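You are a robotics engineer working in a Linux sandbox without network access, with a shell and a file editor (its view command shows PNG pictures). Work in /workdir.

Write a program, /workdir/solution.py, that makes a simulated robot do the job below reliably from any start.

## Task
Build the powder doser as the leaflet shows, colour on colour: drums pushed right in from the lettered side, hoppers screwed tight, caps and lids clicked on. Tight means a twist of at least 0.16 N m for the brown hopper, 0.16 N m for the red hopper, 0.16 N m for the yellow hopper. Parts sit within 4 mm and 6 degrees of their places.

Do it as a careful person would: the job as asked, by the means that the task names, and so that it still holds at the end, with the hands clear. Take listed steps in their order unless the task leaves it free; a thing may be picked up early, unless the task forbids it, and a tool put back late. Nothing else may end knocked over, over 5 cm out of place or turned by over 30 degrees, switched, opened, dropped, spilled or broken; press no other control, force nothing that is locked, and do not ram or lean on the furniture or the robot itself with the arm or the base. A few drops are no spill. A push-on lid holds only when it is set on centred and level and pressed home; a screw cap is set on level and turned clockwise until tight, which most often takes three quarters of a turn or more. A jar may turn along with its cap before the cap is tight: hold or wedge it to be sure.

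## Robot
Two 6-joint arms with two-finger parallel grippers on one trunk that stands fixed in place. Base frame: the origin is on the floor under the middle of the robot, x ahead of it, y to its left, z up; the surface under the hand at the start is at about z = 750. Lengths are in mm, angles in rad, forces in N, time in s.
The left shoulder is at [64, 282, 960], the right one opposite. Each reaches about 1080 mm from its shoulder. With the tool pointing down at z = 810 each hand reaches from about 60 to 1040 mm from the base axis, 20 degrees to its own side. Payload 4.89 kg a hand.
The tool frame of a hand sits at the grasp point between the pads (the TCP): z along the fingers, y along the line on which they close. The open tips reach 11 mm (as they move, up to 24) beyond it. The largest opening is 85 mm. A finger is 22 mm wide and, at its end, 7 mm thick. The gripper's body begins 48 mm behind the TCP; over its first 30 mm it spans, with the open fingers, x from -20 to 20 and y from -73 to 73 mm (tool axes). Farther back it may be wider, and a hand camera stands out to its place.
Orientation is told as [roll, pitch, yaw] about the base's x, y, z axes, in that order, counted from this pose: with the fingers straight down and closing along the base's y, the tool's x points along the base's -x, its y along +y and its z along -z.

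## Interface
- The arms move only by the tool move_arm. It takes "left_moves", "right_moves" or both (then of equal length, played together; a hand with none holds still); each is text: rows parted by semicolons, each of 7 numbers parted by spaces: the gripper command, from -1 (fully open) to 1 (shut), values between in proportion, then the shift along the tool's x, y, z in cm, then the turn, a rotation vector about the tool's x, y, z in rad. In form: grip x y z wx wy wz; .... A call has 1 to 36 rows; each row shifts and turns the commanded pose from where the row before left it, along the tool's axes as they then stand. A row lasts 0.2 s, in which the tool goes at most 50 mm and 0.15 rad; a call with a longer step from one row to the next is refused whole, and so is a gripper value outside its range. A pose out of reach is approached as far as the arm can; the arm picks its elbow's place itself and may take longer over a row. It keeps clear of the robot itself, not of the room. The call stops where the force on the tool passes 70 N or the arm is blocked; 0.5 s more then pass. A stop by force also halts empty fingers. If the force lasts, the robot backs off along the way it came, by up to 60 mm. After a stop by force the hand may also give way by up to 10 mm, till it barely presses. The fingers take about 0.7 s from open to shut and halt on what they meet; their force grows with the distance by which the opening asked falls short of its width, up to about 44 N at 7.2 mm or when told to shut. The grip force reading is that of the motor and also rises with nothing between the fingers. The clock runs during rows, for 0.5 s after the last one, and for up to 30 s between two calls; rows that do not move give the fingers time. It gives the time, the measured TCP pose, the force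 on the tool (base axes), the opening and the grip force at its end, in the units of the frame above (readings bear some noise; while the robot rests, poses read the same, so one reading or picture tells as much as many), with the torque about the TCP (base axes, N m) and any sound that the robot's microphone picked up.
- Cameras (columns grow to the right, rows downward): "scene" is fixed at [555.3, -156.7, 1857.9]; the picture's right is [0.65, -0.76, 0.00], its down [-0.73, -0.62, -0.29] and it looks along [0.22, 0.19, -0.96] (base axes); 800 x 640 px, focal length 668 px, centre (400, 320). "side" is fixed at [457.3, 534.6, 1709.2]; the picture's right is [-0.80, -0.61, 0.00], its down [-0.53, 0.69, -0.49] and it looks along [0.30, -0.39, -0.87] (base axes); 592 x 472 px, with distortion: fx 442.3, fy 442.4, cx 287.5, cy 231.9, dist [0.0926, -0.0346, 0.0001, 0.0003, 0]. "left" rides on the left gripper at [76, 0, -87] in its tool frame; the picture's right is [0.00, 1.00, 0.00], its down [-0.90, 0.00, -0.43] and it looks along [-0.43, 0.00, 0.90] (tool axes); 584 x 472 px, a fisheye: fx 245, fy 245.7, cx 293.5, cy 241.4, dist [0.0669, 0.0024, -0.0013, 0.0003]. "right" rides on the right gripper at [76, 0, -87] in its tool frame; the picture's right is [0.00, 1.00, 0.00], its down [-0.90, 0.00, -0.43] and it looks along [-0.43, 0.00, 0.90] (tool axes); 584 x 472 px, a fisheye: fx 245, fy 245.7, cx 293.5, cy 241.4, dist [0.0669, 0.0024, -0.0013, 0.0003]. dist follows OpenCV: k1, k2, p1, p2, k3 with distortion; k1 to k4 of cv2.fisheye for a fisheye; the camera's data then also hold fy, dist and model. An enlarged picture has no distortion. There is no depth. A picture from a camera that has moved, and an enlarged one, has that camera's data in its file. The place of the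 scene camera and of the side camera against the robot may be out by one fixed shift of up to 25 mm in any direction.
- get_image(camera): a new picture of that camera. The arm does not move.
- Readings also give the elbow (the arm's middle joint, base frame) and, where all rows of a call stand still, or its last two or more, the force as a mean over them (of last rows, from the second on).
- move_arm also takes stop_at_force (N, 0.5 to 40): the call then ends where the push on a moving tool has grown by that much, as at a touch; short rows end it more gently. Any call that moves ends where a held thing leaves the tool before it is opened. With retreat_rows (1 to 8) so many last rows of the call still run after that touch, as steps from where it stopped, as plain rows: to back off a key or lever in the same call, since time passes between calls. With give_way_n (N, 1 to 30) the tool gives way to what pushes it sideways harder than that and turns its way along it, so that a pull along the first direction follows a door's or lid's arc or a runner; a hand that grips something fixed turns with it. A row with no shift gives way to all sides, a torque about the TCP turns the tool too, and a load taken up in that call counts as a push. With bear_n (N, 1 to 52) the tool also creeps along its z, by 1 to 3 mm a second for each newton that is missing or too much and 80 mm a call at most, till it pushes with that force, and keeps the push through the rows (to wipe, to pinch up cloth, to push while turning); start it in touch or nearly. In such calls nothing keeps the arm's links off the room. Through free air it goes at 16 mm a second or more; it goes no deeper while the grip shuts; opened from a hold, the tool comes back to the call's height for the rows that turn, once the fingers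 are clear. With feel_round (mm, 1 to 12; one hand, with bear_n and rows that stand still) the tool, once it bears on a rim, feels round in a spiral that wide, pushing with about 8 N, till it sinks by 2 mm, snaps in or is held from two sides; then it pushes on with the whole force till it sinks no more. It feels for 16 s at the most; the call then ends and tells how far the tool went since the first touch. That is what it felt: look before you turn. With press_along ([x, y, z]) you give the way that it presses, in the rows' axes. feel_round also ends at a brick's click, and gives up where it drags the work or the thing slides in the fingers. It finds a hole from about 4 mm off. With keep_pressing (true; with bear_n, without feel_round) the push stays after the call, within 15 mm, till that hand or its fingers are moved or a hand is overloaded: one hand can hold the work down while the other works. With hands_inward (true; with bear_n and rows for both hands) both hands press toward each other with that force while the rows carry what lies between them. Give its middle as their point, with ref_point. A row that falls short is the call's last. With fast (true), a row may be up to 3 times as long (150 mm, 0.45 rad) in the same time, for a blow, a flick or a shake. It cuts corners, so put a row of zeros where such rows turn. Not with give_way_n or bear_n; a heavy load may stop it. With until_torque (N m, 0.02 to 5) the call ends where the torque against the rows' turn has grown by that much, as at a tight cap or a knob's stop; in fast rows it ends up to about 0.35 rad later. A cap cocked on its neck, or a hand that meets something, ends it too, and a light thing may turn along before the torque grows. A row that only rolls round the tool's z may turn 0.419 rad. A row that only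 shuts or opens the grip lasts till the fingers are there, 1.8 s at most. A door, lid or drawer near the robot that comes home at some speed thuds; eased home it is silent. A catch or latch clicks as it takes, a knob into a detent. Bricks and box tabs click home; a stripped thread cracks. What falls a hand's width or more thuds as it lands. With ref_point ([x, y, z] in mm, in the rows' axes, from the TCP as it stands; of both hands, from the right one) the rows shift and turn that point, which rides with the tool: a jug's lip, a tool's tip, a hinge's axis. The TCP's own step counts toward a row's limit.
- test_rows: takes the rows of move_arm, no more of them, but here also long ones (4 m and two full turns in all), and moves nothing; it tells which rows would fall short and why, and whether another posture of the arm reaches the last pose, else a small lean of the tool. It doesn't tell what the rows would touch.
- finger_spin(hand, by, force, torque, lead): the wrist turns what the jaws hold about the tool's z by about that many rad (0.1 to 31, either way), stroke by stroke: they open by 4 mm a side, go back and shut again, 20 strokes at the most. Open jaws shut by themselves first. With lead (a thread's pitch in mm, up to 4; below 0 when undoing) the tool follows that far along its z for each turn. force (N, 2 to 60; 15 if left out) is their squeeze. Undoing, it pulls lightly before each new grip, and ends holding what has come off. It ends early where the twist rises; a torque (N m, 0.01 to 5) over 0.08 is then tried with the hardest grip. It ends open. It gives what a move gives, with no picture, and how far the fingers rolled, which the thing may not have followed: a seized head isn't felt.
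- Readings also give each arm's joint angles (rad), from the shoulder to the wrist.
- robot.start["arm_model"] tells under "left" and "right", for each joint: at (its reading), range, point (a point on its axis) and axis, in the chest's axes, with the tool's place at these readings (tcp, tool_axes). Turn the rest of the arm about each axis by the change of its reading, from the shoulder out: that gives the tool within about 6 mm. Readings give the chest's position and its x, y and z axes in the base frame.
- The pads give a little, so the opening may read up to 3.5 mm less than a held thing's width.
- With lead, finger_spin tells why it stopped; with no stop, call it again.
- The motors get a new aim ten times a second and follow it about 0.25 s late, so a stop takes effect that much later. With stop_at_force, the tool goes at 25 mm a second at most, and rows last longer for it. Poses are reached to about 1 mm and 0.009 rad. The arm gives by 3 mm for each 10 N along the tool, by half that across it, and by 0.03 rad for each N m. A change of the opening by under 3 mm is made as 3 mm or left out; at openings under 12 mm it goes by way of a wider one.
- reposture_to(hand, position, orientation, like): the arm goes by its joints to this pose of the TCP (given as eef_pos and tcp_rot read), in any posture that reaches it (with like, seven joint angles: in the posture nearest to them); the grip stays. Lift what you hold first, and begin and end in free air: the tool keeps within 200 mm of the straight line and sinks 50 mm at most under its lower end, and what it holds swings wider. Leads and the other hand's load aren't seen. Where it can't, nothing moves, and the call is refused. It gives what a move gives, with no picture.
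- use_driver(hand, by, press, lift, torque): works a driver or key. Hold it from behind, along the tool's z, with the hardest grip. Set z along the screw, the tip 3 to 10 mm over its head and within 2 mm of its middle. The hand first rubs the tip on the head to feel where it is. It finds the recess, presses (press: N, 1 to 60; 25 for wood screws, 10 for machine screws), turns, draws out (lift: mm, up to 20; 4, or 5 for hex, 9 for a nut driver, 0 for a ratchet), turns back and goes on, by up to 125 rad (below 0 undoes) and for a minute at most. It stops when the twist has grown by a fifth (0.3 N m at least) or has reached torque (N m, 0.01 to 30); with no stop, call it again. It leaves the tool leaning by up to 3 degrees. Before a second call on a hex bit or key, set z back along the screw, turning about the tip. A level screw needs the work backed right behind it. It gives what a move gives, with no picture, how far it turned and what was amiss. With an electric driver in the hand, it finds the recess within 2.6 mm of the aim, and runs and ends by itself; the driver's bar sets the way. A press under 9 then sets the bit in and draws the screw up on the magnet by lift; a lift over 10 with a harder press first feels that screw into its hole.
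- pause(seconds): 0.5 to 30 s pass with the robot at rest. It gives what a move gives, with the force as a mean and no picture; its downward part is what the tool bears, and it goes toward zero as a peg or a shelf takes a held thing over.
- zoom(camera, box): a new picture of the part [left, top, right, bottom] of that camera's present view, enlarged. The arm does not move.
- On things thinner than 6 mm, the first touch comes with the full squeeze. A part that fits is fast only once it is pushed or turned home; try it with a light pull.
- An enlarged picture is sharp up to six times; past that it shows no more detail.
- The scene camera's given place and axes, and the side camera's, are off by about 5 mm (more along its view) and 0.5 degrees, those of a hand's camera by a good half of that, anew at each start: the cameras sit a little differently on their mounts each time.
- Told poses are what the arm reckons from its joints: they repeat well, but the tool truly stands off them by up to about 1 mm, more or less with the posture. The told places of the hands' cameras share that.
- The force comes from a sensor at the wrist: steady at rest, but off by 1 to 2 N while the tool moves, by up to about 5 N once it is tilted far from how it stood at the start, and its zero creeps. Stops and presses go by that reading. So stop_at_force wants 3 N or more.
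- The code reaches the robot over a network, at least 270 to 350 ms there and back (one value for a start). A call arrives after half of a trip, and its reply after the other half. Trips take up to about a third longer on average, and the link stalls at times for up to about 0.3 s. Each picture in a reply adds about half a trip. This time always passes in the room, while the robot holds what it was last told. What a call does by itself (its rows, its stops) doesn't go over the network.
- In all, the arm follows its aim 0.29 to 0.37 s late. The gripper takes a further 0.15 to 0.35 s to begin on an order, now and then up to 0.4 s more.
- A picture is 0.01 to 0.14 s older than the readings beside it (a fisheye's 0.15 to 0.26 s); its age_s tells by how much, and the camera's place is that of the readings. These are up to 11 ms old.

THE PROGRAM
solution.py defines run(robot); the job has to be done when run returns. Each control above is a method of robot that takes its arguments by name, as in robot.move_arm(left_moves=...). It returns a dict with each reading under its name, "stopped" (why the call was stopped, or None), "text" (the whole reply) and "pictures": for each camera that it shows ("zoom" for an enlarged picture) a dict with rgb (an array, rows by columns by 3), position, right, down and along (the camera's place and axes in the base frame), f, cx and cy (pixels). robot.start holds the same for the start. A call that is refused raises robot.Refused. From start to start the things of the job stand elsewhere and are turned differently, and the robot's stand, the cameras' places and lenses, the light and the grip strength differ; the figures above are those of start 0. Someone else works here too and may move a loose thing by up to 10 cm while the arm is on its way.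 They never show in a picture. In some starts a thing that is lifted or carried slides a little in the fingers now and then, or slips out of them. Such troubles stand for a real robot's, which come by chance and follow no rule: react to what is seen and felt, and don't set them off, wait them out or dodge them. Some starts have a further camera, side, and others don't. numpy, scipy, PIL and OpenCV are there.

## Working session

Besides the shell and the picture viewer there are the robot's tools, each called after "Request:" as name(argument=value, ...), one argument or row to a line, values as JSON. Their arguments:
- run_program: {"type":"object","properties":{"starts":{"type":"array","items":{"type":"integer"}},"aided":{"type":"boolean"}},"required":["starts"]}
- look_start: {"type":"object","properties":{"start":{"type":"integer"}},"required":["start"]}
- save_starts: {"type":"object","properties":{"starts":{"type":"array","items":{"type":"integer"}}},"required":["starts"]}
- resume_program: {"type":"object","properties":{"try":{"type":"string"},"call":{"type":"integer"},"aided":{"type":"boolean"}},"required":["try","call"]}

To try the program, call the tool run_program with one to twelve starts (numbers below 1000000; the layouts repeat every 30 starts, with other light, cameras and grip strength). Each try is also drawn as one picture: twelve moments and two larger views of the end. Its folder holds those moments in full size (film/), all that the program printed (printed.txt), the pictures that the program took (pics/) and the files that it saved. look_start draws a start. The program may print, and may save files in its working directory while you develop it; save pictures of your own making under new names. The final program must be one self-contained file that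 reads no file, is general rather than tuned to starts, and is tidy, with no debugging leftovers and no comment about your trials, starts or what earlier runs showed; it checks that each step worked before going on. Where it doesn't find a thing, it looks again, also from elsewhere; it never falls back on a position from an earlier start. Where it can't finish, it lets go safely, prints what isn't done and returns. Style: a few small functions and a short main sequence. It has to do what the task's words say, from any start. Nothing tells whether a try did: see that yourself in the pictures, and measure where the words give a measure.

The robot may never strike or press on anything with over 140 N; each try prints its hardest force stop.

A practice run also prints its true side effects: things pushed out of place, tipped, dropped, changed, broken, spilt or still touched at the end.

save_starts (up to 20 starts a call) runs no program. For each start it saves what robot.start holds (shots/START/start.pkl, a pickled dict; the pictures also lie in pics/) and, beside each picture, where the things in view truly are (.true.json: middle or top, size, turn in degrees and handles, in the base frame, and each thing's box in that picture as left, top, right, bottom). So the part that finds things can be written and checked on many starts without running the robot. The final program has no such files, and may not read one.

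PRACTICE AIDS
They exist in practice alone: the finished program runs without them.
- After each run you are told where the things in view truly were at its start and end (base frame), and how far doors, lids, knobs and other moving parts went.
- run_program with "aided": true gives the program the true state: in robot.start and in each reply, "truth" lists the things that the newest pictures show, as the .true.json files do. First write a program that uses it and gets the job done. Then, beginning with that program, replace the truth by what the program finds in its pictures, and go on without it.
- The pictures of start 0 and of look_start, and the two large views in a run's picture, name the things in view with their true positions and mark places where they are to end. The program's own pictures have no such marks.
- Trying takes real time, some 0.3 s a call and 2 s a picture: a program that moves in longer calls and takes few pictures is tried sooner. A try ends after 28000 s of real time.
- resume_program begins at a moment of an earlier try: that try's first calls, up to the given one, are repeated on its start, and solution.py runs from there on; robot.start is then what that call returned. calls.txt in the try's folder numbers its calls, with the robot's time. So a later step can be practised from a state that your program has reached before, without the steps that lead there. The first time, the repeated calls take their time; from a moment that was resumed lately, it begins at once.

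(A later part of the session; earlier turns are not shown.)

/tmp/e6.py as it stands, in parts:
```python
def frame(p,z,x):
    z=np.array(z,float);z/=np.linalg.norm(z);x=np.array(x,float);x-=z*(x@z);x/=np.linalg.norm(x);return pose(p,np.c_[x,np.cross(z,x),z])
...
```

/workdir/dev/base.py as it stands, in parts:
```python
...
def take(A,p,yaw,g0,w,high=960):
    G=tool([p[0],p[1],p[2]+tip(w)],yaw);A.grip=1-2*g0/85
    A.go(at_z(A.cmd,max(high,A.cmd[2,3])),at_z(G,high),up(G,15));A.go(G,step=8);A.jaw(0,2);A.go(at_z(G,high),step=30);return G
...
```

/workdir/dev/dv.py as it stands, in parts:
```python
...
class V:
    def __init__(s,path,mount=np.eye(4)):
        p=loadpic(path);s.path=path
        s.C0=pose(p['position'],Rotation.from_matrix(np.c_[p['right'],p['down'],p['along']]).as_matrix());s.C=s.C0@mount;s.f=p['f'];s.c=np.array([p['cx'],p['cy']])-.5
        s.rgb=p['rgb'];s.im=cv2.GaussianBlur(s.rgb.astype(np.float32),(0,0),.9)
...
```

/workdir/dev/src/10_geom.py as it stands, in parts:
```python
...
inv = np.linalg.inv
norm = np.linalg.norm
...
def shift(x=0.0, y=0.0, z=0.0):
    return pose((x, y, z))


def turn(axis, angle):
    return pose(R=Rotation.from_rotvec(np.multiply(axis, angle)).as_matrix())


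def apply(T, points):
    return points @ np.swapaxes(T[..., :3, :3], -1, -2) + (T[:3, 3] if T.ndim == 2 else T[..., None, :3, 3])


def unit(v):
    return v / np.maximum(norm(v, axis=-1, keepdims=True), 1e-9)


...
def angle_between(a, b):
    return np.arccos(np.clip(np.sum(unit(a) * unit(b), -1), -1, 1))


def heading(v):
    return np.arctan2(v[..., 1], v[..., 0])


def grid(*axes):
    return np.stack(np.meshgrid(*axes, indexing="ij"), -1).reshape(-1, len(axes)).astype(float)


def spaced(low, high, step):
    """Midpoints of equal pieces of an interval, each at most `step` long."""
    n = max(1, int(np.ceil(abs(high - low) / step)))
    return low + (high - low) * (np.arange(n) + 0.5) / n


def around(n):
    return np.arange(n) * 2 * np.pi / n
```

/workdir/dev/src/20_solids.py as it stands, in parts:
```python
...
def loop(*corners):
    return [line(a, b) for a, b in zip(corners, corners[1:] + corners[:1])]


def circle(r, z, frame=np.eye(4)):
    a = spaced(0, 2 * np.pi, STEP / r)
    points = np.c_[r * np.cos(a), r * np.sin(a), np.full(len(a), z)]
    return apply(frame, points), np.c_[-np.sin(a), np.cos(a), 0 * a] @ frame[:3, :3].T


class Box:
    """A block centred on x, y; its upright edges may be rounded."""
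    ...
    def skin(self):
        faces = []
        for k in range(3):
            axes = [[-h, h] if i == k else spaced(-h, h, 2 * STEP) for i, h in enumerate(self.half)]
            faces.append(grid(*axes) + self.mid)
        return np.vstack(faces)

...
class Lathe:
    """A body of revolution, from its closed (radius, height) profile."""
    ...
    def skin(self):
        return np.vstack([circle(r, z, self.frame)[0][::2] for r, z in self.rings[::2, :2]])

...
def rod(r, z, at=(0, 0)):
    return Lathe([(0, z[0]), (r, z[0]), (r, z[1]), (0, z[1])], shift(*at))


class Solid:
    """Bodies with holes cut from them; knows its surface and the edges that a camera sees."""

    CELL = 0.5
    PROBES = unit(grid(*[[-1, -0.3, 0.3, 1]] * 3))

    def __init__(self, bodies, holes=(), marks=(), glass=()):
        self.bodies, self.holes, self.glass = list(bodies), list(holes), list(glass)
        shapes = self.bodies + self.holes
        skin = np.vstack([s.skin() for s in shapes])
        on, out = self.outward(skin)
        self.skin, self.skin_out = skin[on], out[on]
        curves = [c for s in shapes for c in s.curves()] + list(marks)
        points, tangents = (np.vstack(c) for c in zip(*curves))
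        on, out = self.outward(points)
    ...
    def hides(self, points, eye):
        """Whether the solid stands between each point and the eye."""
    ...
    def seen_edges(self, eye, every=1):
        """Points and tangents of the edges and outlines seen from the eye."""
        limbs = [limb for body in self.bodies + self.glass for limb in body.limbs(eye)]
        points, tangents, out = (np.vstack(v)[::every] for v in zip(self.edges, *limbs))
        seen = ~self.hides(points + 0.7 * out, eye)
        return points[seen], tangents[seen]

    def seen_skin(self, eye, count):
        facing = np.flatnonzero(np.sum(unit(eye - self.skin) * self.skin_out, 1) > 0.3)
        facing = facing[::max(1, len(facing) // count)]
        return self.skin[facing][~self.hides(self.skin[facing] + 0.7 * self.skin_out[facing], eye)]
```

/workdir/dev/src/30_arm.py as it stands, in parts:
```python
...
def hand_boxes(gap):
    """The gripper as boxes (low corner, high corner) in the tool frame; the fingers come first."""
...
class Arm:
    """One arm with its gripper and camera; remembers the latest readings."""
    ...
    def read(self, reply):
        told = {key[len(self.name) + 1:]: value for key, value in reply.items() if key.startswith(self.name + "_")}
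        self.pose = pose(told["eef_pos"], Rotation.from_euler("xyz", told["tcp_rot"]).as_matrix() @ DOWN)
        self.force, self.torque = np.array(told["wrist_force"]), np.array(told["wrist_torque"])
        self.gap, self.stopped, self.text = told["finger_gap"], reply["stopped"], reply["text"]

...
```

View /tmp/m.png

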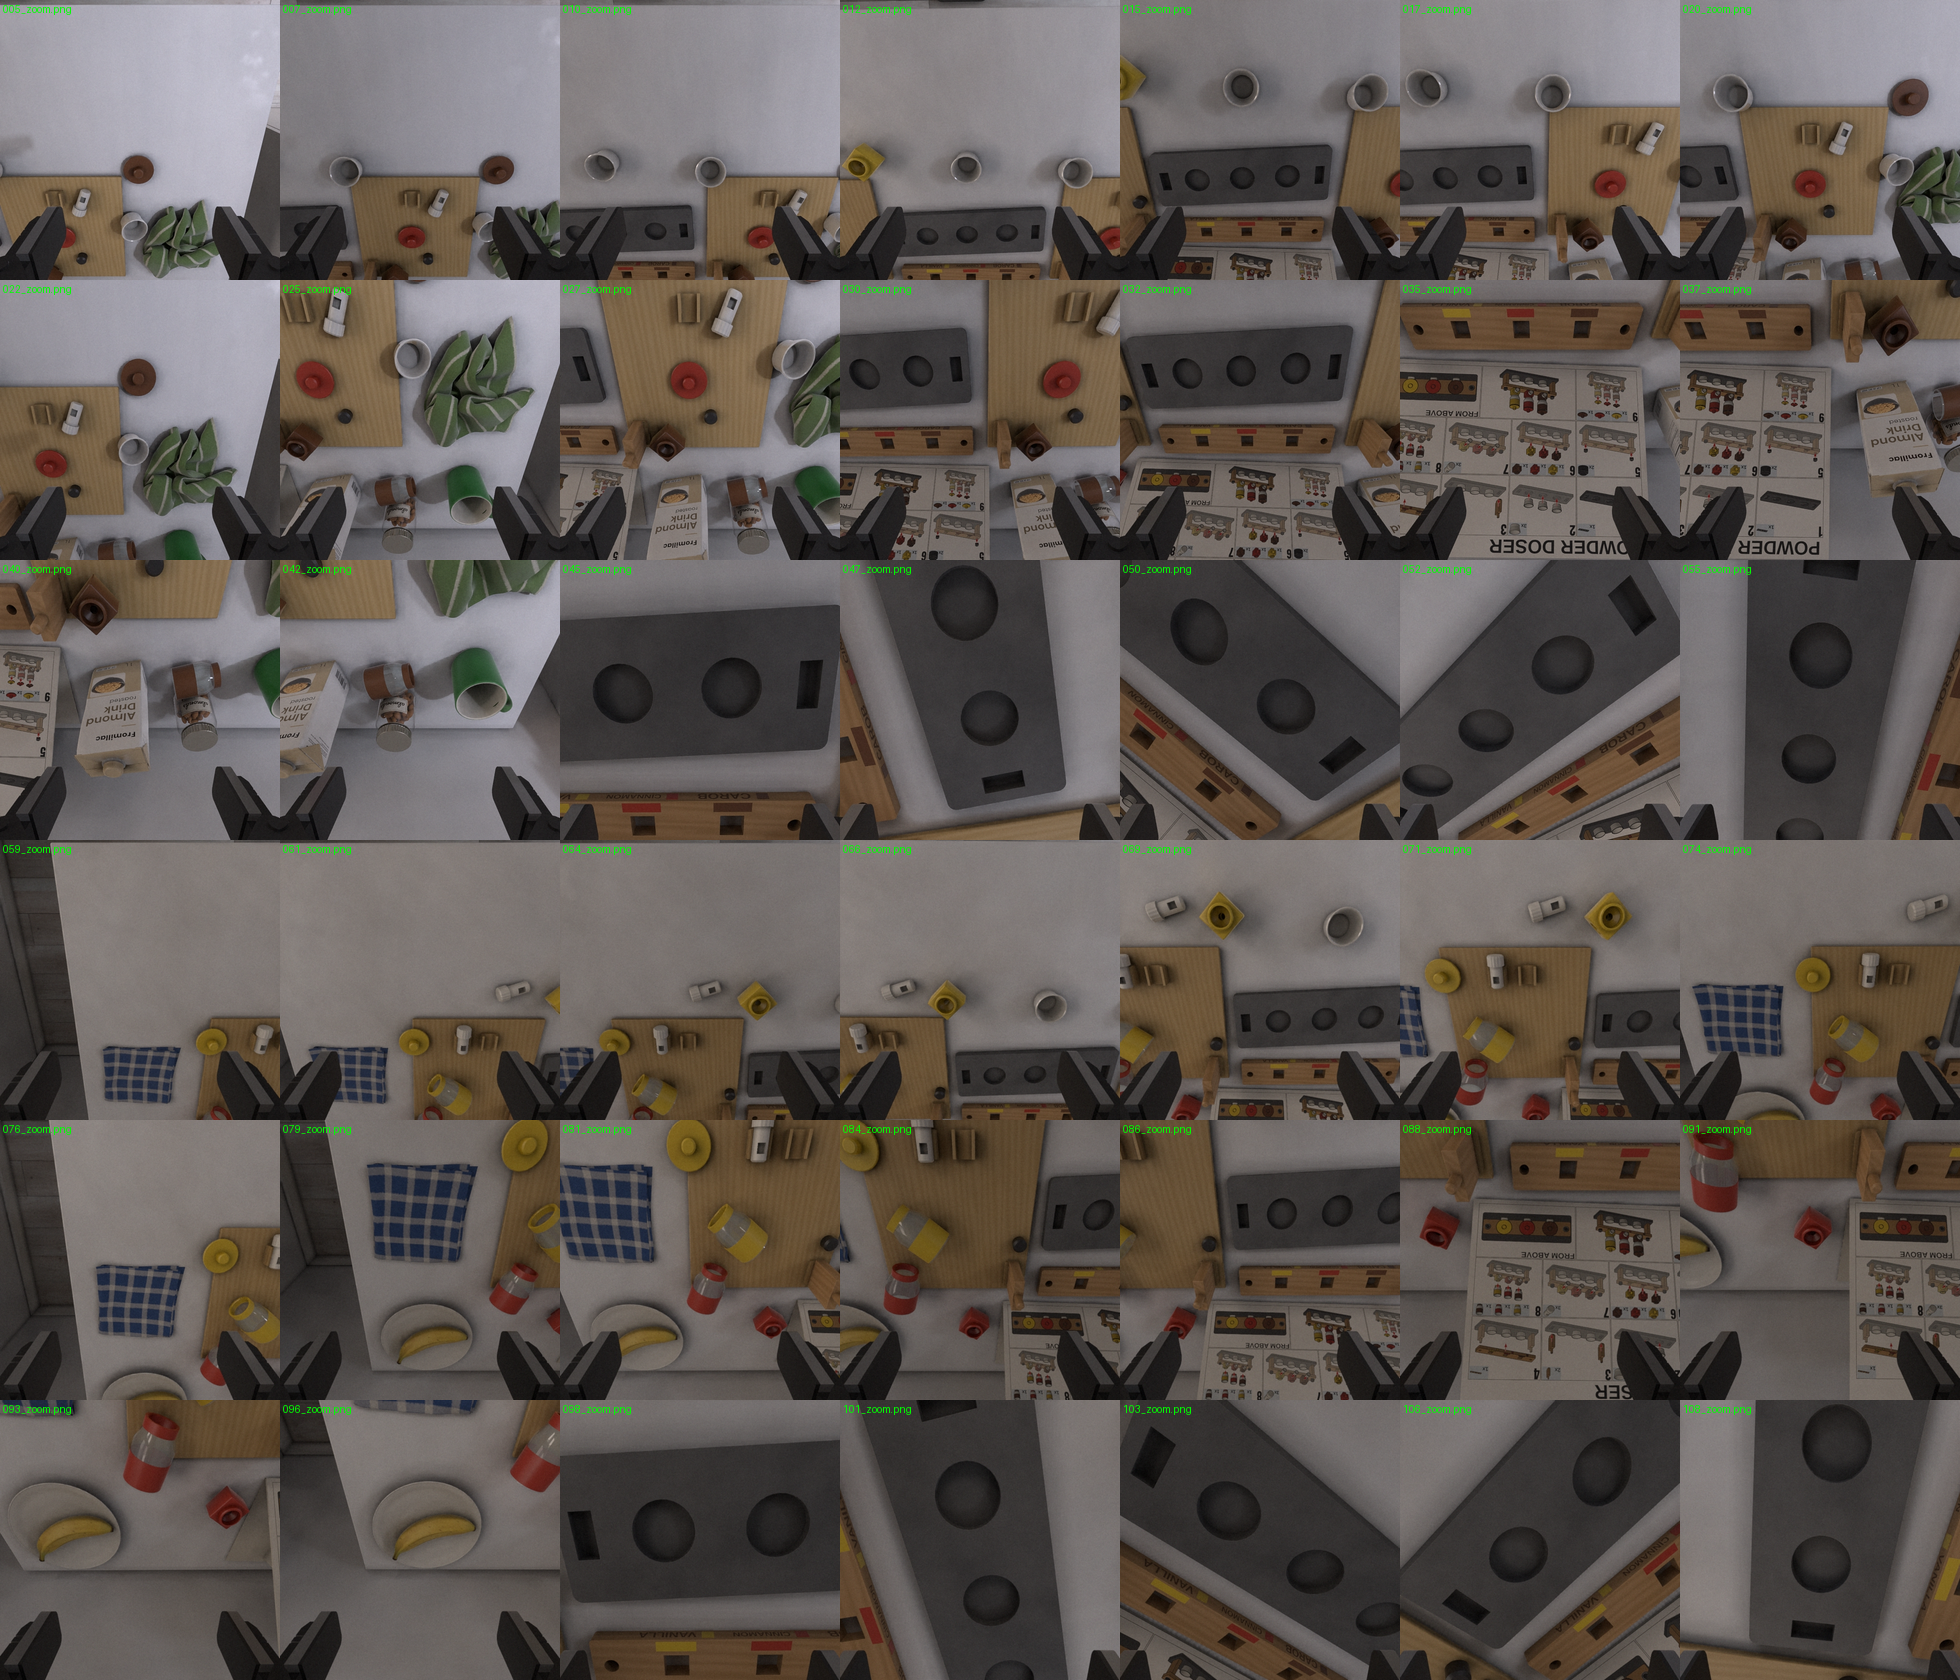

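```bash
cd /workdir; cat > dev/src/25_parts.py <<'EOF'
# ---------------------------------------------------------------- the parts

QUARTER = np.pi / 2
STATIONS = {"brown": 85.0, "red": 0.0, "yellow": -85.0}
POSTS = (145.0, -145.0)
AXLE = turn(Y, QUARTER)
UPRIGHT, UPSIDE_DOWN, LYING = np.eye(4), turn(X, np.pi), turn(X, QUARTER)


class Kind:
    """A sort of part: its solid, the ways it can rest, and the turns that leave it the same."""

    def __init__(self, name, solid, rests, folds=1):
        self.name, self.solid, self.folds = name, solid, folds
        self.rests = [self.grounded(rest) for rest in rests]

    def grounded(self, T):
        """The pose turned like T, with its middle over the origin and its lowest point at height 0."""
        R = pose(R=T[:3, :3])
        x, y, _ = apply(R, self.solid.middle)
        return shift(-x, -y, -apply(R, self.solid.hull)[:, 2].min()) @ R

    def headings(self, rest, step):
        """Turns about the vertical, about `step` mm apart at the part's rim, that all look different."""
        folds = self.folds if abs(rest[2, 2]) > 0.999 else 1
        count = int(np.ceil(2 * np.pi * self.solid.radius / step / folds)) if folds else 1
        return np.array([turn(Z, a / max(folds, 1)) @ rest for a in around(count)])


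PLINTH = Kind("plinth", Solid(
    [Box((110, 330), (0, 16), rounded=10)],
    [rod(23.4, (6, 16), (0, y)) for y in STATIONS.values()] + [Box((36.8, 16.8), (6, 16), (0, y)) for y in POSTS]),
    [UPRIGHT], 2)
BRIDGE = Kind("bridge", Solid(
    [Box((56, 324), (0, 16), rounded=5)],
    [Box((22.8, 22.8), (0, 16), (0, y)) for y in STATIONS.values()] + [rod(6.5, (0, 16), (0, y)) for y in POSTS],
    [side for y in STATIONS.values()
     for side in loop((-25.8, y - 18, 16), (-15.8, y - 18, 16), (-15.8, y + 18, 16), (-25.8, y + 18, 16))]),
    [UPRIGHT])
POST = Kind("upright", Solid(
    [Box((54, 16), (0, 68.5)), Box((36, 16), (-10, 1)), Lathe([(0, 68), (6, 68), (6, 94), (4.2, 96), (0, 96)])]),
    [UPRIGHT, LYING, AXLE], 2)
CUP = Kind("cup", Solid([Lathe(
    [(0, 0), (20.5, 0), (22.3, 1.5), (22.3, 12), (26.7, 35.8), (24.4, 35.8), (20, 12), (18.3, 3), (0, 3)],
    smooth=(3, 6))]), [UPRIGHT, turn(X, 1.44), UPSIDE_DOWN], 0)
CAP = Kind("cap", Solid([Lathe(
    [(7.3, 0), (11.3, 0), (11.3, 14.2), (8.5, 17), (0, 17), (0, 13), (6.25, 13), (6.25, 1.3)])]),
    [UPRIGHT, LYING, UPSIDE_DOWN], 0)
HOUSING = Kind("housing", Solid(
    [Box((43.6, 43.6), (0.2, 33.8), rounded=1), Box((22, 22), (-14, 1)),
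     Lathe([(0, 33), (17, 33), (17, 34), (17, 42.5), (15.5, 44), (0, 44)])],
    [Lathe([(0, 44), (13.7, 44), (13.7, 36), (4, 27), (4, 20), (0, 20)]),
     Lathe([(0, -21.8), (10.8, -21.8), (10.4, -21), (10.4, 16), (0, 16)], shift(z=17) @ AXLE, smooth=(2,))]),
    [UPRIGHT, UPSIDE_DOWN] + [LYING @ turn(Z, a) for a in around(4)])
DRUM = Kind("drum", Solid(
    [Lathe([(0, -16), (11.5, -16), (13.2, -14.2), (13.2, 0), (10, 0), (10, 35), (8.3, 36.7), (0, 36.7)], AXLE)],
    [Box((12, 10), (2, 11), (21.7, 0))],
    loop((15.7, -5, 8.66), (27.7, -5, 8.66), (27.7, 5, 8.66), (15.7, 5, 8.66))[::2]),
    [turn(Y, 0.09) @ turn(X, a) for a in around(6)] + [inv(AXLE)])
HOPPER = Kind("hopper", Solid(
    [Lathe([(17.5, 0), (21, 0), (21, 12), (17.5, 12)]), Lathe([(26, 41.5), (28.2, 41.5), (28.2, 77.5), (26, 77.5)])],
    glass=[Lathe([(20, 12), (28, 32), (28, 41.5), (26, 41.5), (26, 32), (18, 12)])]),
    [UPRIGHT, LYING, UPSIDE_DOWN], 0)
LID = Kind("lid", Solid([Lathe(
    [(0, -6), (22, -6), (24, -4), (24, 0), (28.8, 0), (28.8, 3.5), (27.5, 4.8), (9, 4.8), (9, 18.5), (7.2, 20.3),
     (0, 20.3)])]), [UPRIGHT, turn(X, np.pi - 0.64), UPSIDE_DOWN], 0)


EOF
cat > dev/src/40_vision.py <<'EOF'
# ---------------------------------------------------------------- seeing


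def camera_pose(picture):
    axes = np.c_[picture["right"], picture["down"], picture["along"]]
    return pose(picture["position"], Rotation.from_matrix(axes).as_matrix())


def sample(image, pixels):
    maps = pixels.reshape(len(pixels), -1, 2).astype(np.float32)
    found = cv2.remap(image, maps, None, cv2.INTER_LINEAR, borderMode=cv2.BORDER_CONSTANT)
    return found.reshape(pixels.shape[:-1] + image.shape[2:]).astype(np.float32)


class Camera:
    """A hand camera: its place on the gripper as told, the correction found for that, its colour cast."""

    def __init__(self, told):
        self.told, self.fix, self.cast = told, np.eye(4), np.ones(3)

    @property
    def mount(self):
        return self.told @ self.fix


class View:
    """A picture from a hand camera, with the gripper masked out."""

    def __init__(self, picture, camera, gap):
        self.camera, self.told = camera, camera_pose(picture)
        self.f, self.centre = picture["f"], np.array([picture["cx"], picture["cy"]]) - 0.5
        self.image = cv2.GaussianBlur(picture["rgb"].astype(np.uint16) * 256, (0, 0), 0.8)
        self.free = np.zeros(self.image.shape[:2], np.uint8)
        self.free[3:-3, 3:-3] = 1
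        tool = self.told @ inv(camera.told)
        for low, high in hand_boxes(gap)[:9]:
            corners = self.project(apply(tool, grid(*np.c_[low - 2, high + 2])))
            cv2.fillConvexPoly(self.free, cv2.convexHull(corners.clip(-9999, 9999).astype(np.int32)), 0)
        self.white = np.percentile(self.image[::6, ::6].max(-1), 85)

    @property
    def pose(self):
        return self.told @ self.camera.fix

    @property
    def eye(self):
        return self.pose[:3, 3]

    def project(self, points):
        p = apply(inv(self.pose), points)
        return self.f * p[..., :2] / np.maximum(p[..., 2:], 1) + self.centre

    def sees(self, points):
        return sample(self.free, self.project(points)) > 0

    def colours(self, points):
        """Colours at points, with white at about 1."""
        return sample(self.image, self.project(points)) / (self.white * self.camera.cast).astype(np.float32)

    def edges_near(self, points, tangents, reach):
        """For each model edge point: the way across it, how far that way a pictured edge lies, its strength."""
        rays = points - self.eye
        across = unit(np.cross(rays, tangents))
        pixel = np.median(rays @ self.pose[:3, 2]) / self.f
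        width = max(reach, 2 * pixel)
        step = max(pixel / 2, width / 16)
        offsets = step * np.arange(-int(width / step) - 2, int(width / step) + 3)
        middle = self.project(points)
        sideways, along = ((self.project(points + 0.1 * v) - middle) * 10 for v in (across, tangents))
        strip = middle[:, None] + offsets[:, None] * sideways[:, None]
        colours = sum(sample(self.image, strip + k * 2 * unit(along)[:, None]) for k in (-1, 0, 1)) / (3 * self.white)
        slope = norm(colours[:, 2:] - colours[:, :-2], axis=-1) / (colours[:, 1:-1].mean(-1) + 0.15)
        before, here, after = slope[:, :-2], slope[:, 1:-1], slope[:, 2:]
        strength = ((here > before) & (here >= after)) * here ** 2 / (here ** 2 + 0.04 ** 2)
        best = np.arange(len(points)), (strength * np.exp(-1.4 * (offsets[2:-2] / width) ** 2)).argmax(1)
        fraction = (before - after)[best] / np.minimum(2 * (before - 2 * here + after)[best], -1e-6)
        seen = (sample(self.free, strip[:, [0, -1]]) > 0).all(1)
        return across, offsets[2:-2][best[1]] + step * fraction.clip(-1, 1), strength[best] * seen, width


def outline(solid, T, view, screens=(), count=300):
    """The solid's edges that the view can see, in the solid's own frame."""
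    eye = apply(inv(T), view.eye)
    points, tangents = solid.seen_edges(eye, max(1, len(solid.edges[0]) // (2 * count)))
    seen = view.sees(apply(T, points)) & (angle_between(tangents, points - eye) > 0.2)
    for other, place in screens:
        seen[seen] = ~other.hides(apply(inv(place) @ T, points[seen]), apply(inv(place), view.eye))
    return points[seen], tangents[seen]


def misfit(solid, T, view, edges, reach):
    """Weighted offsets of pictured edges from the model's, with the points and ways that they act along."""
    points = apply(T, edges[0])
    across, offset, strength, width = view.edges_near(points, edges[1] @ T[:3, :3].T, reach)
    weight = np.sqrt(strength / (1 + (2.5 * offset / width) ** 2))
    return points, across * weight[:, None], offset * weight


def nudge(twist, about):
    """The motion by a shift and a turn (in mm at 30 mm from the point `about`)."""
    return pose(about + twist[:3]) @ turn(twist[3:], 1 / 30) @ pose(-about)


def levers(points, ways, about):
    return np.c_[ways, np.cross(points - about, ways) / 30]


def fit(solid, guess, views, reaches=(3, 2, 1.2, 0.7), stiffness=np.eye(6) * 0.1, screens=()):
    """Moves a solid from a guess until its edges lie on those in the pictures."""
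    T, moved = guess, np.zeros(6)
    for reach in reaches:
        outlines = [(view, outline(solid, T, view, screens)) for view in views]
        for _ in range(3):
            middle = apply(T, solid.middle)
            H, b = stiffness + np.eye(6), -stiffness @ moved
            for points, ways, offsets in (misfit(solid, T, v, e, reach) for v, e in outlines if len(e[0]) > 5):
                J = levers(points, ways, middle)
                H, b = H + J.T @ J, b + J.T @ offsets
            twist = np.linalg.solve(H, b)
            T, moved = nudge(twist, middle) @ T, moved + twist
    return T


def support(solid, T, views, screens=()):
    """The share of the solid's visible edges that the pictures bear out."""
    shares = [np.zeros(10)]
    for view in views:
        points, tangents = outline(solid, T, view, screens)
        if len(points) > 5:
            _, offset, strength, width = view.edges_near(apply(T, points), tangents @ T[:3, :3].T, 1.2)
            shares.append(strength * np.exp(-(2 * offset / width) ** 2))
    return np.concatenate(shares).mean()


def calibrate(camera, solid, T, views):
    """Finds the camera's true place on its gripper from views of one solid; returns the solid's pose."""
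    for reach in (5, 4, 3, 2, 1.2, 0.7, 0.5):
        outlines = [(view, outline(solid, T, view)) for view in views]
        for _ in range(3):
            middle = apply(T, solid.middle)
            H, b = np.eye(12), np.zeros(12)
            for view, edges in outlines:
                points, ways, offsets = misfit(solid, T, view, edges, reach)
                own = levers(apply(inv(view.pose), points), ways @ view.pose[:3, :3], 0)
                J = np.c_[levers(points, ways, middle), -own]
                H, b = H + J.T @ J, b + J.T @ offsets
            twist = np.linalg.solve(H, b)
            T, camera.fix = nudge(twist[:6], middle) @ T, camera.fix @ nudge(twist[6:], np.zeros(3))
    return T


EOF
cat > dev/off.py <<'EOF'
import glob,json,os,sys,time,pickle
_t=time.time()
for f in sorted(glob.glob('/workdir/dev/src/*.py')): exec(compile(open(f).read(),f,'exec'))
cv2.setNumThreads(1)
np.set_printoptions(suppress=True,linewidth=170,precision=2)
def loadpic(path):
    j=json.load(open(path.replace('.png','.json')));j['rgb']=cv2.imread(path)[...,::-1].copy();return j
def show(T): return '%s %s'%(T[:3,3].round(2),np.degrees(Rotation.from_matrix(T[:3,:3]).as_euler('xyz')).round(1))
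class FakeRobot:
    def __init__(s,start): s.start=pickle.load(open(f'/workdir/shots/{start}/start.pkl','rb'))
def truths(start):
    out={}
    for f in glob.glob(f'/workdir/shots/{start}/pics/*.true.json'):
        for t in json.load(open(f))['things']: out[t['name'],tuple(t['centre'])]=t
    return list(out.values())
def survey_data(start,run='023'):
    r=FakeRobot(start);arms=[Arm(r,n) for n in ('left','right')]
    fs=sorted(glob.glob(f'/workdir/runs/{run}_start{start}/pics/*zoom.png'));assert len(fs)==42
    views=[View(loadpic(f),arms[i//21].camera,85) for i,f in enumerate(fs)]
    return arms,views[:16]+views[21:37],[views[16:21],views[37:42]]
def overlay(items,views,out='/tmp/m.png',cols=3,size=584,around=None,pad=50):
    ims=[]
    for v in views:
        im=np.clip(v.image/(v.white*v.camera.cast)*200,0,255).astype(np.uint8);im[v.free==0]//=2
        A=np.array([[size/im.shape[1],0,0],[0,size/im.shape[1],0]])
        if around is not None:
            c=v.project(around);k=size/2/(pad*v.f/(apply(inv(v.pose),around)[2]));A=np.array([[k,0,size/2-k*c[0]],[0,k,size/2-k*c[1]]])
        im=cv2.warpAffine(im,A,(size,size),flags=cv2.INTER_CUBIC)
        for M,T in items:
            p,t=M.seen_edges(apply(inv(T),v.eye))
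            for u in v.project(apply(T,p))@A[:,:2].T+A[:,2]:
                if np.abs(u).max()<5000: cv2.circle(im,tuple(np.rint(u*8).astype(int)),6,(0,255,0),-1,cv2.LINE_AA,3)
        ims.append(im)
    if out is None: return ims
    sheet(ims,cols,out)
def sheet(ims,cols,out='/tmp/m.png'):
    ims=list(ims)
    while len(ims)%cols: ims.append(ims[0]*0)
    cv2.imwrite(out,np.vstack([np.hstack(ims[i:i+cols]) for i in range(0,len(ims),cols)])[...,::-1])
STARTS=[0,1,2,4,8,9,12,13,14,19]
EOF
cat > /tmp/a.py <<'EOF'
exec(open('/workdir/dev/off.py').read())
print('load',time.time()-_t)
out={}
for s in STARTS:
    arms,sv,cal=survey_data(s);tr=truths(s);pl=[t for t in tr if 'plinth' in t['name']][0]
    T0=shift(*pl['centre'][:2],750)@turn(Z,np.radians(pl['yaw']+90));t=time.time()
    for a,c in zip(arms,cal):
        far=[v for v in sv if v.camera is a.camera and v.sees(apply(T0,PLINTH.solid.skin[::20])).mean()>.5]
        T=calibrate(a.camera,PLINTH.solid,T0,c);f1=a.camera.fix.copy();T1=T
        T=calibrate(a.camera,PLINTH.solid,T,c+far)
        print(s,a.name[0],'dT',show(inv(T0)@T1),show(inv(T0)@T),'fix',show(f1),show(a.camera.fix),len(far),'sup %.2f %.2f'%(support(PLINTH.solid,T,c),support(PLINTH.solid,T,far)))
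        out[s,a.name]=a.camera.fix
pickle.dump(out,open('/workdir/dev/fixes.pkl','wb'));print(time.time()-t)
EOF
python3 /tmp/a.py
```

```text
load 3.350501537322998
0 l dT [-2.33  0.12 -0.47] [ 0.4  0.1 -1.3] [-1.15  0.08 -0.16] [ 0.1  0.3 -0.2] fix [ 3.47 -0.52  2.49] [ 0.  -0.6  1. ] [ 3.25 -0.82  2.26] [-0.1 -0.2 -0.1] 5 sup 0.75 0.56
0 r dT [-1.45  0.01 -1.9 ] [ 0.1  0.1 -0.3] [-1.64  0.02 -1.89] [ 0.   0.1 -0.1] fix [-0.93  1.29  0.16] [-0.2 -0.1  0. ] [-0.46  1.04 -0.3 ] [-0.2 -0.1 -0.2] 3 sup 0.79 0.69
1 l dT [-1.09  0.42 -0.16] [ 0.1  0.  -0.3] [-0.82  0.42  0.05] [ 0.   0.1 -0. ] fix [ 1.96 -0.07  0.67] [ 0.2 -0.   0.5] [ 2.09 -0.06  0.58] [0.2 0.  0.2] 4 sup 0.81 0.68
1 r dT [-0.32  0.56 -0.63] [ 0.1 -0.   0.1] [-0.13  0.54 -0.61] [ 0.1  0.1 -0.1] fix [ 0.36 -2.25  1.15] [-0.1 -0.1  0. ] [ 0.78 -1.63  0.99] [-0.  -0.2  0.2] 4 sup 0.82 0.71
2 l dT [-0.28 -1.27  0.03] [-0.1  0.1 -0.1] [-0.51 -1.26 -0.04] [-0.   0.2 -0.3] fix [-1.07  1.66 -0.81] [ 0.1  0.  -0.1] [-0.98  1.47 -0.94] [ 0.1 -0.   0.1] 3 sup 0.79 0.69
2 r dT [-0.69 -1.18 -0.01] [-0.1  0.2 -0.3] [-0.69 -1.16  0.12] [-0.1  0.2 -0.3] fix [ 0.99  2.94 -1.78] [-0.  -0.  -0.4] [ 0.96  3.24 -2.06] [ 0.  -0.  -0.4] 5 sup 0.79 0.72
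4 l dT [-0.93 -0.17 -1.11] [ 0.1  0.  -0.4] [-0.49 -0.19 -0.95] [ 0.   0.1 -0. ] fix [-2.99 -5.45 -0.24] [ 0.1 -0.1  0.4] [-3.24 -5.55 -0.56] [0.1 0.1 0.1] 5 sup 0.82 0.72
4 r dT [0.78 0.68 0.1 ] [ 0.1  0.1 -0.6] [ 0.19  0.69 -0.45] [0.  0.1 0. ] fix [-1.6   0.07 -0.27] [-0.  -0.3  0.5] [-2.35 -0.25  0.05] [-0.  0. -0.] 3 sup 0.82 0.71
8 l dT [-1.06  0.74 -0.8 ] [ 0.1  0.1 -0.7] [-0.36  0.73 -0.31] [-0.   0.1  0. ] fix [ 2.22 -0.84 -0.37] [ 0.1 -0.5  0.9] [ 1.53 -1.1  -1.01] [-0.  -0.1  0.3] 6 sup 0.81 0.70
8 r dT [ 0.31  0.96 -0.56] [ 0.   0.2 -0.6] [-0.29  0.96 -0.79] [-0.   0.3  0. ] fix [ 0.81 -1.42 -2.73] [-0.1 -0.4  0.4] [-0.3  -1.56 -2.57] [-0.1  0.  -0.1] 3 sup 0.81 0.67
9 l dT [ 0.58 -1.72  1.37] [-0.1 -0.   0.1] [ 0.37 -1.74  1.13] [ 0.1  0.2 -0.1] fix [ 0.6  -0.49 -1.54] [ 0.2  0.2 -0.2] [ 0.26 -0.26 -1.42] [0.2 0.2 0.1] 6 sup 0.81 0.71
9 r dT [ 0.16 -1.23 -0.12] [-0.1 -0.1 -0. ] [ 0.09 -1.26  0.07] [-0.   0.2  0. ] fix [ 0.4   2.97 -0.35] [-0.2 -0.3  0. ] [-0.25  4.12 -0.46] [ 0.  -0.2  0. ] 3 sup 0.78 0.67
12 l dT [-0.26  0.17 -1.19] [ 0.   0.1 -0.6] [-0.09  0.13 -1.06] [-0.1  0.2 -0.4] fix [ 0.79  1.02 -6.  ] [-0.4 -0.2  0.3] [ 1.09  1.04 -6.11] [-0.3 -0.2  0.1] 5 sup 0.81 0.70
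12 r dT [-1.2  -0.01  0.04] [-0.3  0.2  0.2] [-0.54 -0.01  0.38] [-0.   0.3 -0.4] fix [0.05 0.07 1.67] [-0.1  0.3 -0.5] [-0.24  0.44  1.42] [-0.1  0.2  0.1] 3 sup 0.76 0.66
13 l dT [ 1.27 -0.49  0.12] [-0.   0.1  0.8] [ 0.85 -0.58 -0.3 ] [0.1 0.2 0.4] fix [-2.8  -1.37  1.62] [ 0.3 -0.  -0.3] [-2.49 -1.57  1.89] [ 0.3 -0.2  0.1] 6 sup 0.78 0.69
13 r dT [ 0.92 -1.01 -1.68] [0.  0.1 0.5] [ 1.1  -0.98 -1.9 ] [-0.   0.2  0.3] fix [-0.2  -1.    4.85] [ 0.1  0.2 -0.1] [ 0.43 -0.79  4.86] [ 0.2  0.  -0. ] 3 sup 0.75 0.65
14 l dT [ 0.21  0.88 -0.24] [-0.1  0.3  0.2] [ 0.07  0.84 -0.4 ] [-0.1  0.2  0.1] fix [-2.64  0.29 -1.48] [ 0.2  0.1 -0.1] [-2.17 -0.69 -1.58] [ 0.  -0.1 -0. ] 5 sup 0.81 0.69
14 r dT [-0.54  0.37 -0.27] [-0.1  0.1  0.5] [-0.14  0.38 -0.13] [-0.   0.2  0.1] fix [ 0.04  2.72 -2.76] [ 0.4  0.  -0.3] [ 0.2   2.68 -2.74] [ 0.4 -0.1  0.1] 2 sup 0.79 0.68
19 l dT [ 0.15  2.47 -0.59] [0.1 0.2 0.3] [ 0.26  2.47 -0.63] [0.1 0.2 0.4] fix [-1.43  1.59 -2.86] [ 0.1 -0.1  0.3] [-1.52  0.98 -3.  ] [ 0.  -0.1  0.2] 3 sup 0.73 0.60
19 r dT [-0.04  0.89 -1.27] [0.  0.1 0.8] [ 0.36  0.89 -1.08] [-0.   0.3  0.5] fix [-2.45  0.39 -0.15] [ 0.3  0.1 -0.2] [-1.71  0.75 -0.53] [ 0.3 -0.1  0.1] 5 sup 0.79 0.67
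1.0602023601531982
```

```bash
cd /workdir; cat >> dev/off.py <<'EOF'
def set_cast(arms,sv):
    for a in arms:
        c=np.vstack([v.image[::8,::8].reshape(-1,3)/v.white for v in sv if v.camera is a.camera]);c=c[c.min(1)>.6]
        a.camera.cast=np.median(c/c.max(1,keepdims=True),0)
def ready(s):
    arms,sv,cal=survey_data(s);fx=pickle.load(open('/workdir/dev/fixes.pkl','rb'))
    for a in arms: a.camera.fix=fx[s,a.name]
    set_cast(arms,sv);return arms,sv,cal
KN={'plinth':PLINTH,'bridge':BRIDGE,'upright':POST,'cup':CUP,'housing':HOUSING,'drum':DRUM,'cap':CAP,'hopper':HOPPER}
def kind_of(t): return [k for n,k in KN.items() if n in t['name']][0]
def true_pose(t):
    k=kind_of(t);yaw=np.radians(t['yaw']+90);return pose(t['centre'])@turn(Z,yaw)@pose(-k.solid.middle)
EOF
cat > /tmp/a.py <<'EOF'
exec(open('/workdir/dev/off.py').read())
from collections import defaultdict
C=defaultdict(list)
for s in STARTS:
    arms,sv,cal=ready(s);print(s,[a.camera.cast for a in arms],np.array([v.white/256 for v in sv])[::4].round())
    for t in truths(s):
        if t['tilt']>8: continue
        k=kind_of(t);T=true_pose(t);vs=[v for v in sv if v.sees(apply(T,k.solid.skin[::9])).mean()>.8]
        for v in vs:
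            p=apply(T,k.solid.seen_skin(apply(inv(T),v.eye),60));p=p[v.sees(p)]
            C[t['name']].append(v.colours(p))
    pl=[t for t in truths(s) if 'plinth' in t['name']][0]['centre']
    for nm,p in (('board',grid(np.arange(-60,60,20),[-380,-330,-260,260,330,380],[2])+pl),('table',grid([420,450],np.arange(-400,400,50),[750]))):
        for v in sv:
            q=p[v.sees(p)]
            if len(q): C[nm].append(v.colours(q))
for n,c in C.items():
    c=np.vstack(c)+.02;l=np.log(c);f=np.c_[l[:,0]-l[:,1],l[:,1]-l[:,2],l.max(1)]
    print('%-22s'%n,len(c),np.percentile(f,[10,50,90],axis=0).T.round(2).tolist())
EOF
python3 /tmp/a.py
```

```text
0 [array([1.  , 0.95, 0.94]), array([1.  , 0.95, 0.96])] [174. 164. 153. 171. 199. 177. 205. 191.]
1 [array([0.99, 0.95, 1.  ]), array([1.  , 0.93, 0.98])] [157. 128. 130. 139. 155. 142. 141. 138.]
2 [array([1.  , 0.91, 0.91]), array([1.  , 0.97, 0.99])] [202. 199. 193. 176. 142. 127. 149. 140.]
4 [array([1.  , 0.96, 0.98]), array([1.  , 0.95, 0.97])] [179. 170. 178. 166. 231. 199. 220. 200.]
8 [array([1.  , 0.99, 0.99]), array([0.98, 0.96, 1.  ])] [194. 144. 136. 142. 127. 121. 115. 127.]
9 [array([1.  , 0.92, 0.92]), array([1.  , 0.91, 0.9 ])] [214. 200. 158. 159. 254. 216. 184. 189.]
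12 [array([1.  , 0.95, 1.  ]), array([1.  , 0.94, 0.91])] [199. 126. 166. 125. 131. 131. 113. 112.]
13 [array([1.  , 0.96, 0.95]), array([1.  , 0.99, 0.99])] [198. 196. 165. 189. 219. 187. 181. 183.]
14 [array([0.83, 0.92, 1.  ]), array([1.  , 0.82, 0.73])] [182. 140. 124. 149. 180. 166. 170. 165.]
19 [array([0.97, 0.95, 1.  ]), array([0.97, 0.95, 1.  ])] [175. 175. 146. 135. 185. 169. 170. 162.]
doser plinth           2510 [[-0.01, 0.0, 0.02], [-0.02, -0.0, 0.02], [-1.31, -0.78, -0.66]]
doser bridge           2555 [[0.16, 0.24, 0.28], [0.17, 0.34, 0.41], [-0.81, -0.25, -0.13]]
beech upright          8567 [[0.22, 0.25, 0.28], [0.32, 0.38, 0.43], [-0.51, -0.26, -0.06]]
portion cup            9676 [[-0.0, 0.01, 0.04], [0.02, 0.04, 0.07], [-0.89, -0.5, -0.04]]
brown valve housing    2754 [[0.17, 0.34, 0.48], [0.08, 0.25, 0.46], [-1.52, -0.83, -0.51]]
dosing drum            11379 [[-0.0, 0.02, 0.05], [0.03, 0.04, 0.08], [-0.57, -0.12, 0.14]]
red valve housing      2588 [[0.49, 0.86, 1.2], [0.04, 0.14, 0.25], [-1.07, -0.43, -0.11]]
yellow valve housing   2928 [[0.12, 0.17, 0.24], [0.46, 0.99, 1.39], [-0.74, -0.23, 0.08]]
black locking cap      7496 [[0.01, 0.04, 0.19], [-0.01, 0.03, 0.33], [-1.55, -1.26, -0.93]]
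board                  3087 [[0.15, 0.17, 0.21], [0.24, 0.36, 0.4], [-0.47, -0.21, -0.06]]
table                  860 [[-0.02, -0.0, 0.03], [-0.01, 0.0, 0.04], [-0.52, -0.01, 0.05]]
```

```bash
cd /workdir; python3 - <<'EOF'
import re
p='dev/src/20_solids.py';s=open(p).read()
s=s.replace('''    PROBES = unit(grid(*[[-1, -0.3, 0.3, 1]] * 3))
''','''    PROBES = unit(grid(*[[-1, -0.3, 0.3, 1]] * 3))
    OUTLOOKS = unit(np.array([p for p in grid(*[range(-3, 4)] * 3) if np.abs(p).max() == 3]))
''')
s=s.replace('''        return self.skin[facing][~self.hides(self.skin[facing] + 0.7 * self.skin_out[facing], eye)]
''','''        return self.skin[facing][~self.hides(self.skin[facing] + 0.7 * self.skin_out[facing], eye)]

    @cache
    def sketch(self, outlook):
        """A few edge points, their tangents and a few face points, as seen from one of the outlooks."""
        eye = self.middle + 500 * self.OUTLOOKS[outlook]
        points, tangents = self.seen_edges(eye, max(1, len(self.edges[0]) // 200))
        return [v[spaced(0, len(v), len(v) / (n - 0.5)).astype(int)]
                for v, n in ((points, 48), (tangents, 48), (self.seen_skin(eye, 40), 16))]

    def sketches(self, eyes):
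        outlooks = ((eyes - self.middle) @ self.OUTLOOKS.T).argmax(1)
        return [np.array(v) for v in zip(*map(self.sketch, outlooks))]
''')
open(p,'w').write(s)
p='dev/src/40_vision.py';s=open(p).read()
s=s.replace('''def camera_pose(picture):''','''TABLE = 750.0
PLAN_HEIGHT, PLAN_CELL, SLANTS = TABLE + 20, 2.0, 8
# Middle and spread of log(red / green), log(green / blue) and log(brightness), with white at 0.
PAINTS = {"slate": ((0.0, 0.0, -0.8), (0.1, 0.1, 0.35)), "beech": ((0.25, 0.38, -0.25), (0.08, 0.12, 0.45)),
          "white": ((0.02, 0.04, -0.1), (0.08, 0.1, 0.6)), "black": ((0.03, 0.03, -1.4), (0.13, 0.15, 0.4)),
          "brown": ((0.43, 0.3, -0.8), (0.14, 0.15, 0.5)), "red": ((1.0, 0.14, -0.4), (0.28, 0.16, 0.7)),
          "yellow": ((0.17, 1.15, -0.2), (0.13, 0.38, 0.7))}


def likeness(colours, paint):
    """How well colours agree with a paint, from 0 to 1."""
    r, g, b = np.moveaxis(np.log(colours + 0.02), -1, 0)
    tones = r - g, g - b, np.maximum(r, np.maximum(g, b))
    return np.exp(-0.5 * sum(((tone - middle) / spread) ** 2 for tone, middle, spread in zip(tones, *PAINTS[paint])))


def camera_pose(picture):''')
s=s.replace('''    def edges_near(self''','''    def flatten(self, points):
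        """Where the rays through points meet the level plane of the plan."""
        eye = self.eye
        return eye[:2] + (points[..., :2] - eye[:2]) * (eye[2] - PLAN_HEIGHT) / (eye[2] - points[..., 2:])

    def level(self, image, corner, cell, shape, height):
        """The image as it would lie on a level plane; rows go along x."""
        K = np.array([[self.f, 0, self.centre[0]], [0, self.f, self.centre[1]], [0, 0, 1]])
        plane = np.array([[0, cell, corner[0]], [cell, 0, corner[1]], [0, 0, height], [0, 0, 1]])
        return cv2.warpPerspective(image, K @ inv(self.pose)[:3] @ plane, tuple(map(int, shape[::-1])),
                                   flags=cv2.INTER_LINEAR | cv2.WARP_INVERSE_MAP)

    @cached_property
    def plan(self):
        """The picture laid flat, as maps of edges by their slant and of paints; and the maps' corner."""
        rays = np.c_[(grid(*[(0, len(self.free))] * 2) - self.centre) / self.f, np.ones(4)] @ self.pose[:3, :3].T
        rays[:, 2] = np.minimum(rays[:, 2], -0.6 * norm(rays[:, :2], axis=1))
        ground = self.flatten(self.eye + rays)
        where = ground.min(0), PLAN_CELL / 2, np.ceil(np.ptp(ground, axis=0) / PLAN_CELL) * 2, PLAN_HEIGHT
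        blur = 0.4 * self.f / (self.eye[2] - PLAN_HEIGHT)
        image = cv2.GaussianBlur(self.image, (0, 0), blur) if blur > 0.8 else self.image
        colours = self.level(image, *where) / (self.white * self.camera.cast).astype(np.float32)
        free = cv2.erode(self.level(self.free, *where), np.ones((5, 5)), borderValue=0)
        logs = np.log(colours + 0.15)
        gx, gy = (cv2.Sobel(logs, -1, *order, scale=1 / 8) for order in ((0, 1), (1, 0)))
        xx, yy, xy = (np.einsum("ijk,ijk->ij", a, b) for a, b in ((gx, gx), (gy, gy), (gx, gy)))
        sharp = np.maximum(xx + yy - cv2.blur(xx + yy, (5, 5)), 0)
        strength = free * sharp / (sharp + 0.025 ** 2)
        slant = np.arctan2(-2 * xy, yy - xx + 1e-12)
        maps = [1.6 * cv2.GaussianBlur(strength * (np.cos(slant - a) + 0.5 * np.cos(2 * (slant - a))), (0, 0), 1.7)
                [::2, ::2] for a in around(SLANTS).astype(np.float32)]
        maps += [free[::2, ::2] * likeness(colours[::2, ::2], paint) for paint in PAINTS]
        return (np.clip(maps, -1, 1) * 100).astype(np.int8), where[0]

    def match(self, solid, paint, turns, spots):
        """How well the solid suits the picture at each spot (rows) in each turn (columns)."""
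        maps, corner = self.plan
        middle = spots.mean(0)
        placed = pose(middle) @ turns
        points, tangents, faces = (v for v in solid.sketches(apply(inv(placed), self.eye)[:, 0]))
        edges = self.flatten(apply(placed, points))
        slants = np.rint(heading(self.flatten(apply(placed, points + tangents)) - edges) * SLANTS / np.pi) % SLANTS
        layers = np.c_[slants, np.full(faces.shape[:2], SLANTS + list(PAINTS).index(paint))].astype(int)
        cells = np.rint((np.hstack([edges, self.flatten(apply(placed, faces))]) - corner) / PLAN_CELL).astype(int)
        steps = np.rint((self.flatten(spots + placed[0, :3, :3] @ solid.middle + turns[0, :3, 3])
                         - self.flatten(apply(placed[0], solid.middle))) / PLAN_CELL).astype(int)
        low, high = cells.min((0, 1)) + steps.min(0), cells.max((0, 1)) + steps.max(0) + 1
        rows, columns = (np.arange(a, b).clip(0, n - 1) for a, b, n in zip(low, high, maps.shape[1:]))
        window = maps[:, rows[:, None], columns]
        strides = np.array([len(columns), 1])
        index = (layers * window[0].size + (cells - low) @ strides)[..., None] + steps @ strides
        values = window.ravel().take(index)
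        return (values[:, :48].sum(1, dtype=np.int16) / 4800 + values[:, 48:].sum(1, dtype=np.int16) / 3200).T

    def edges_near(self''')
s+='''def best_views(views, point, radius, count):
    """The views that show a ball best: all of it, large, and from above."""
    ball = point + radius * np.vstack([np.eye(3), -np.eye(3), np.zeros(3)])
    rated = [(v.sees(ball).mean() ** 3 * v.f * (v.eye - point)[2] / norm(v.eye - point) ** 2, v) for v in views]
    rated.sort(key=lambda pair: -pair[0])
    return [view for rating, view in rated[:count] if rating > 0.25 * rated[0][0]]


def painted(solid, paint, T, views):
    """The share of the solid's visible faces that show its paint."""
    shares = [np.zeros(3)]
    for view in views:
        points = apply(T, solid.seen_skin(apply(inv(T), view.eye), 80))
        shares.append(likeness(view.colours(points), paint)[view.sees(points)])
    return np.concatenate(shares).mean()


'''
open(p,'w').write(s)
EOF
cat > /tmp/a.py <<'EOF'
exec(open('/workdir/dev/off.py').read())
arms,sv,cal=ready(12)
t=time.time();[v.plan for v in sv];print(time.time()-t,sum(v.plan[0].nbytes for v in sv)/1e6)
m=sv[22].plan[0].astype(int);print(m.shape)
sheet([np.dstack([np.clip(x*2+50,0,255).astype(np.uint8)]*3) for x in m],5)
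EOF
python3 /tmp/a.py
```

```text
1.1171274185180664 38.01804
(15, 264, 327)
```

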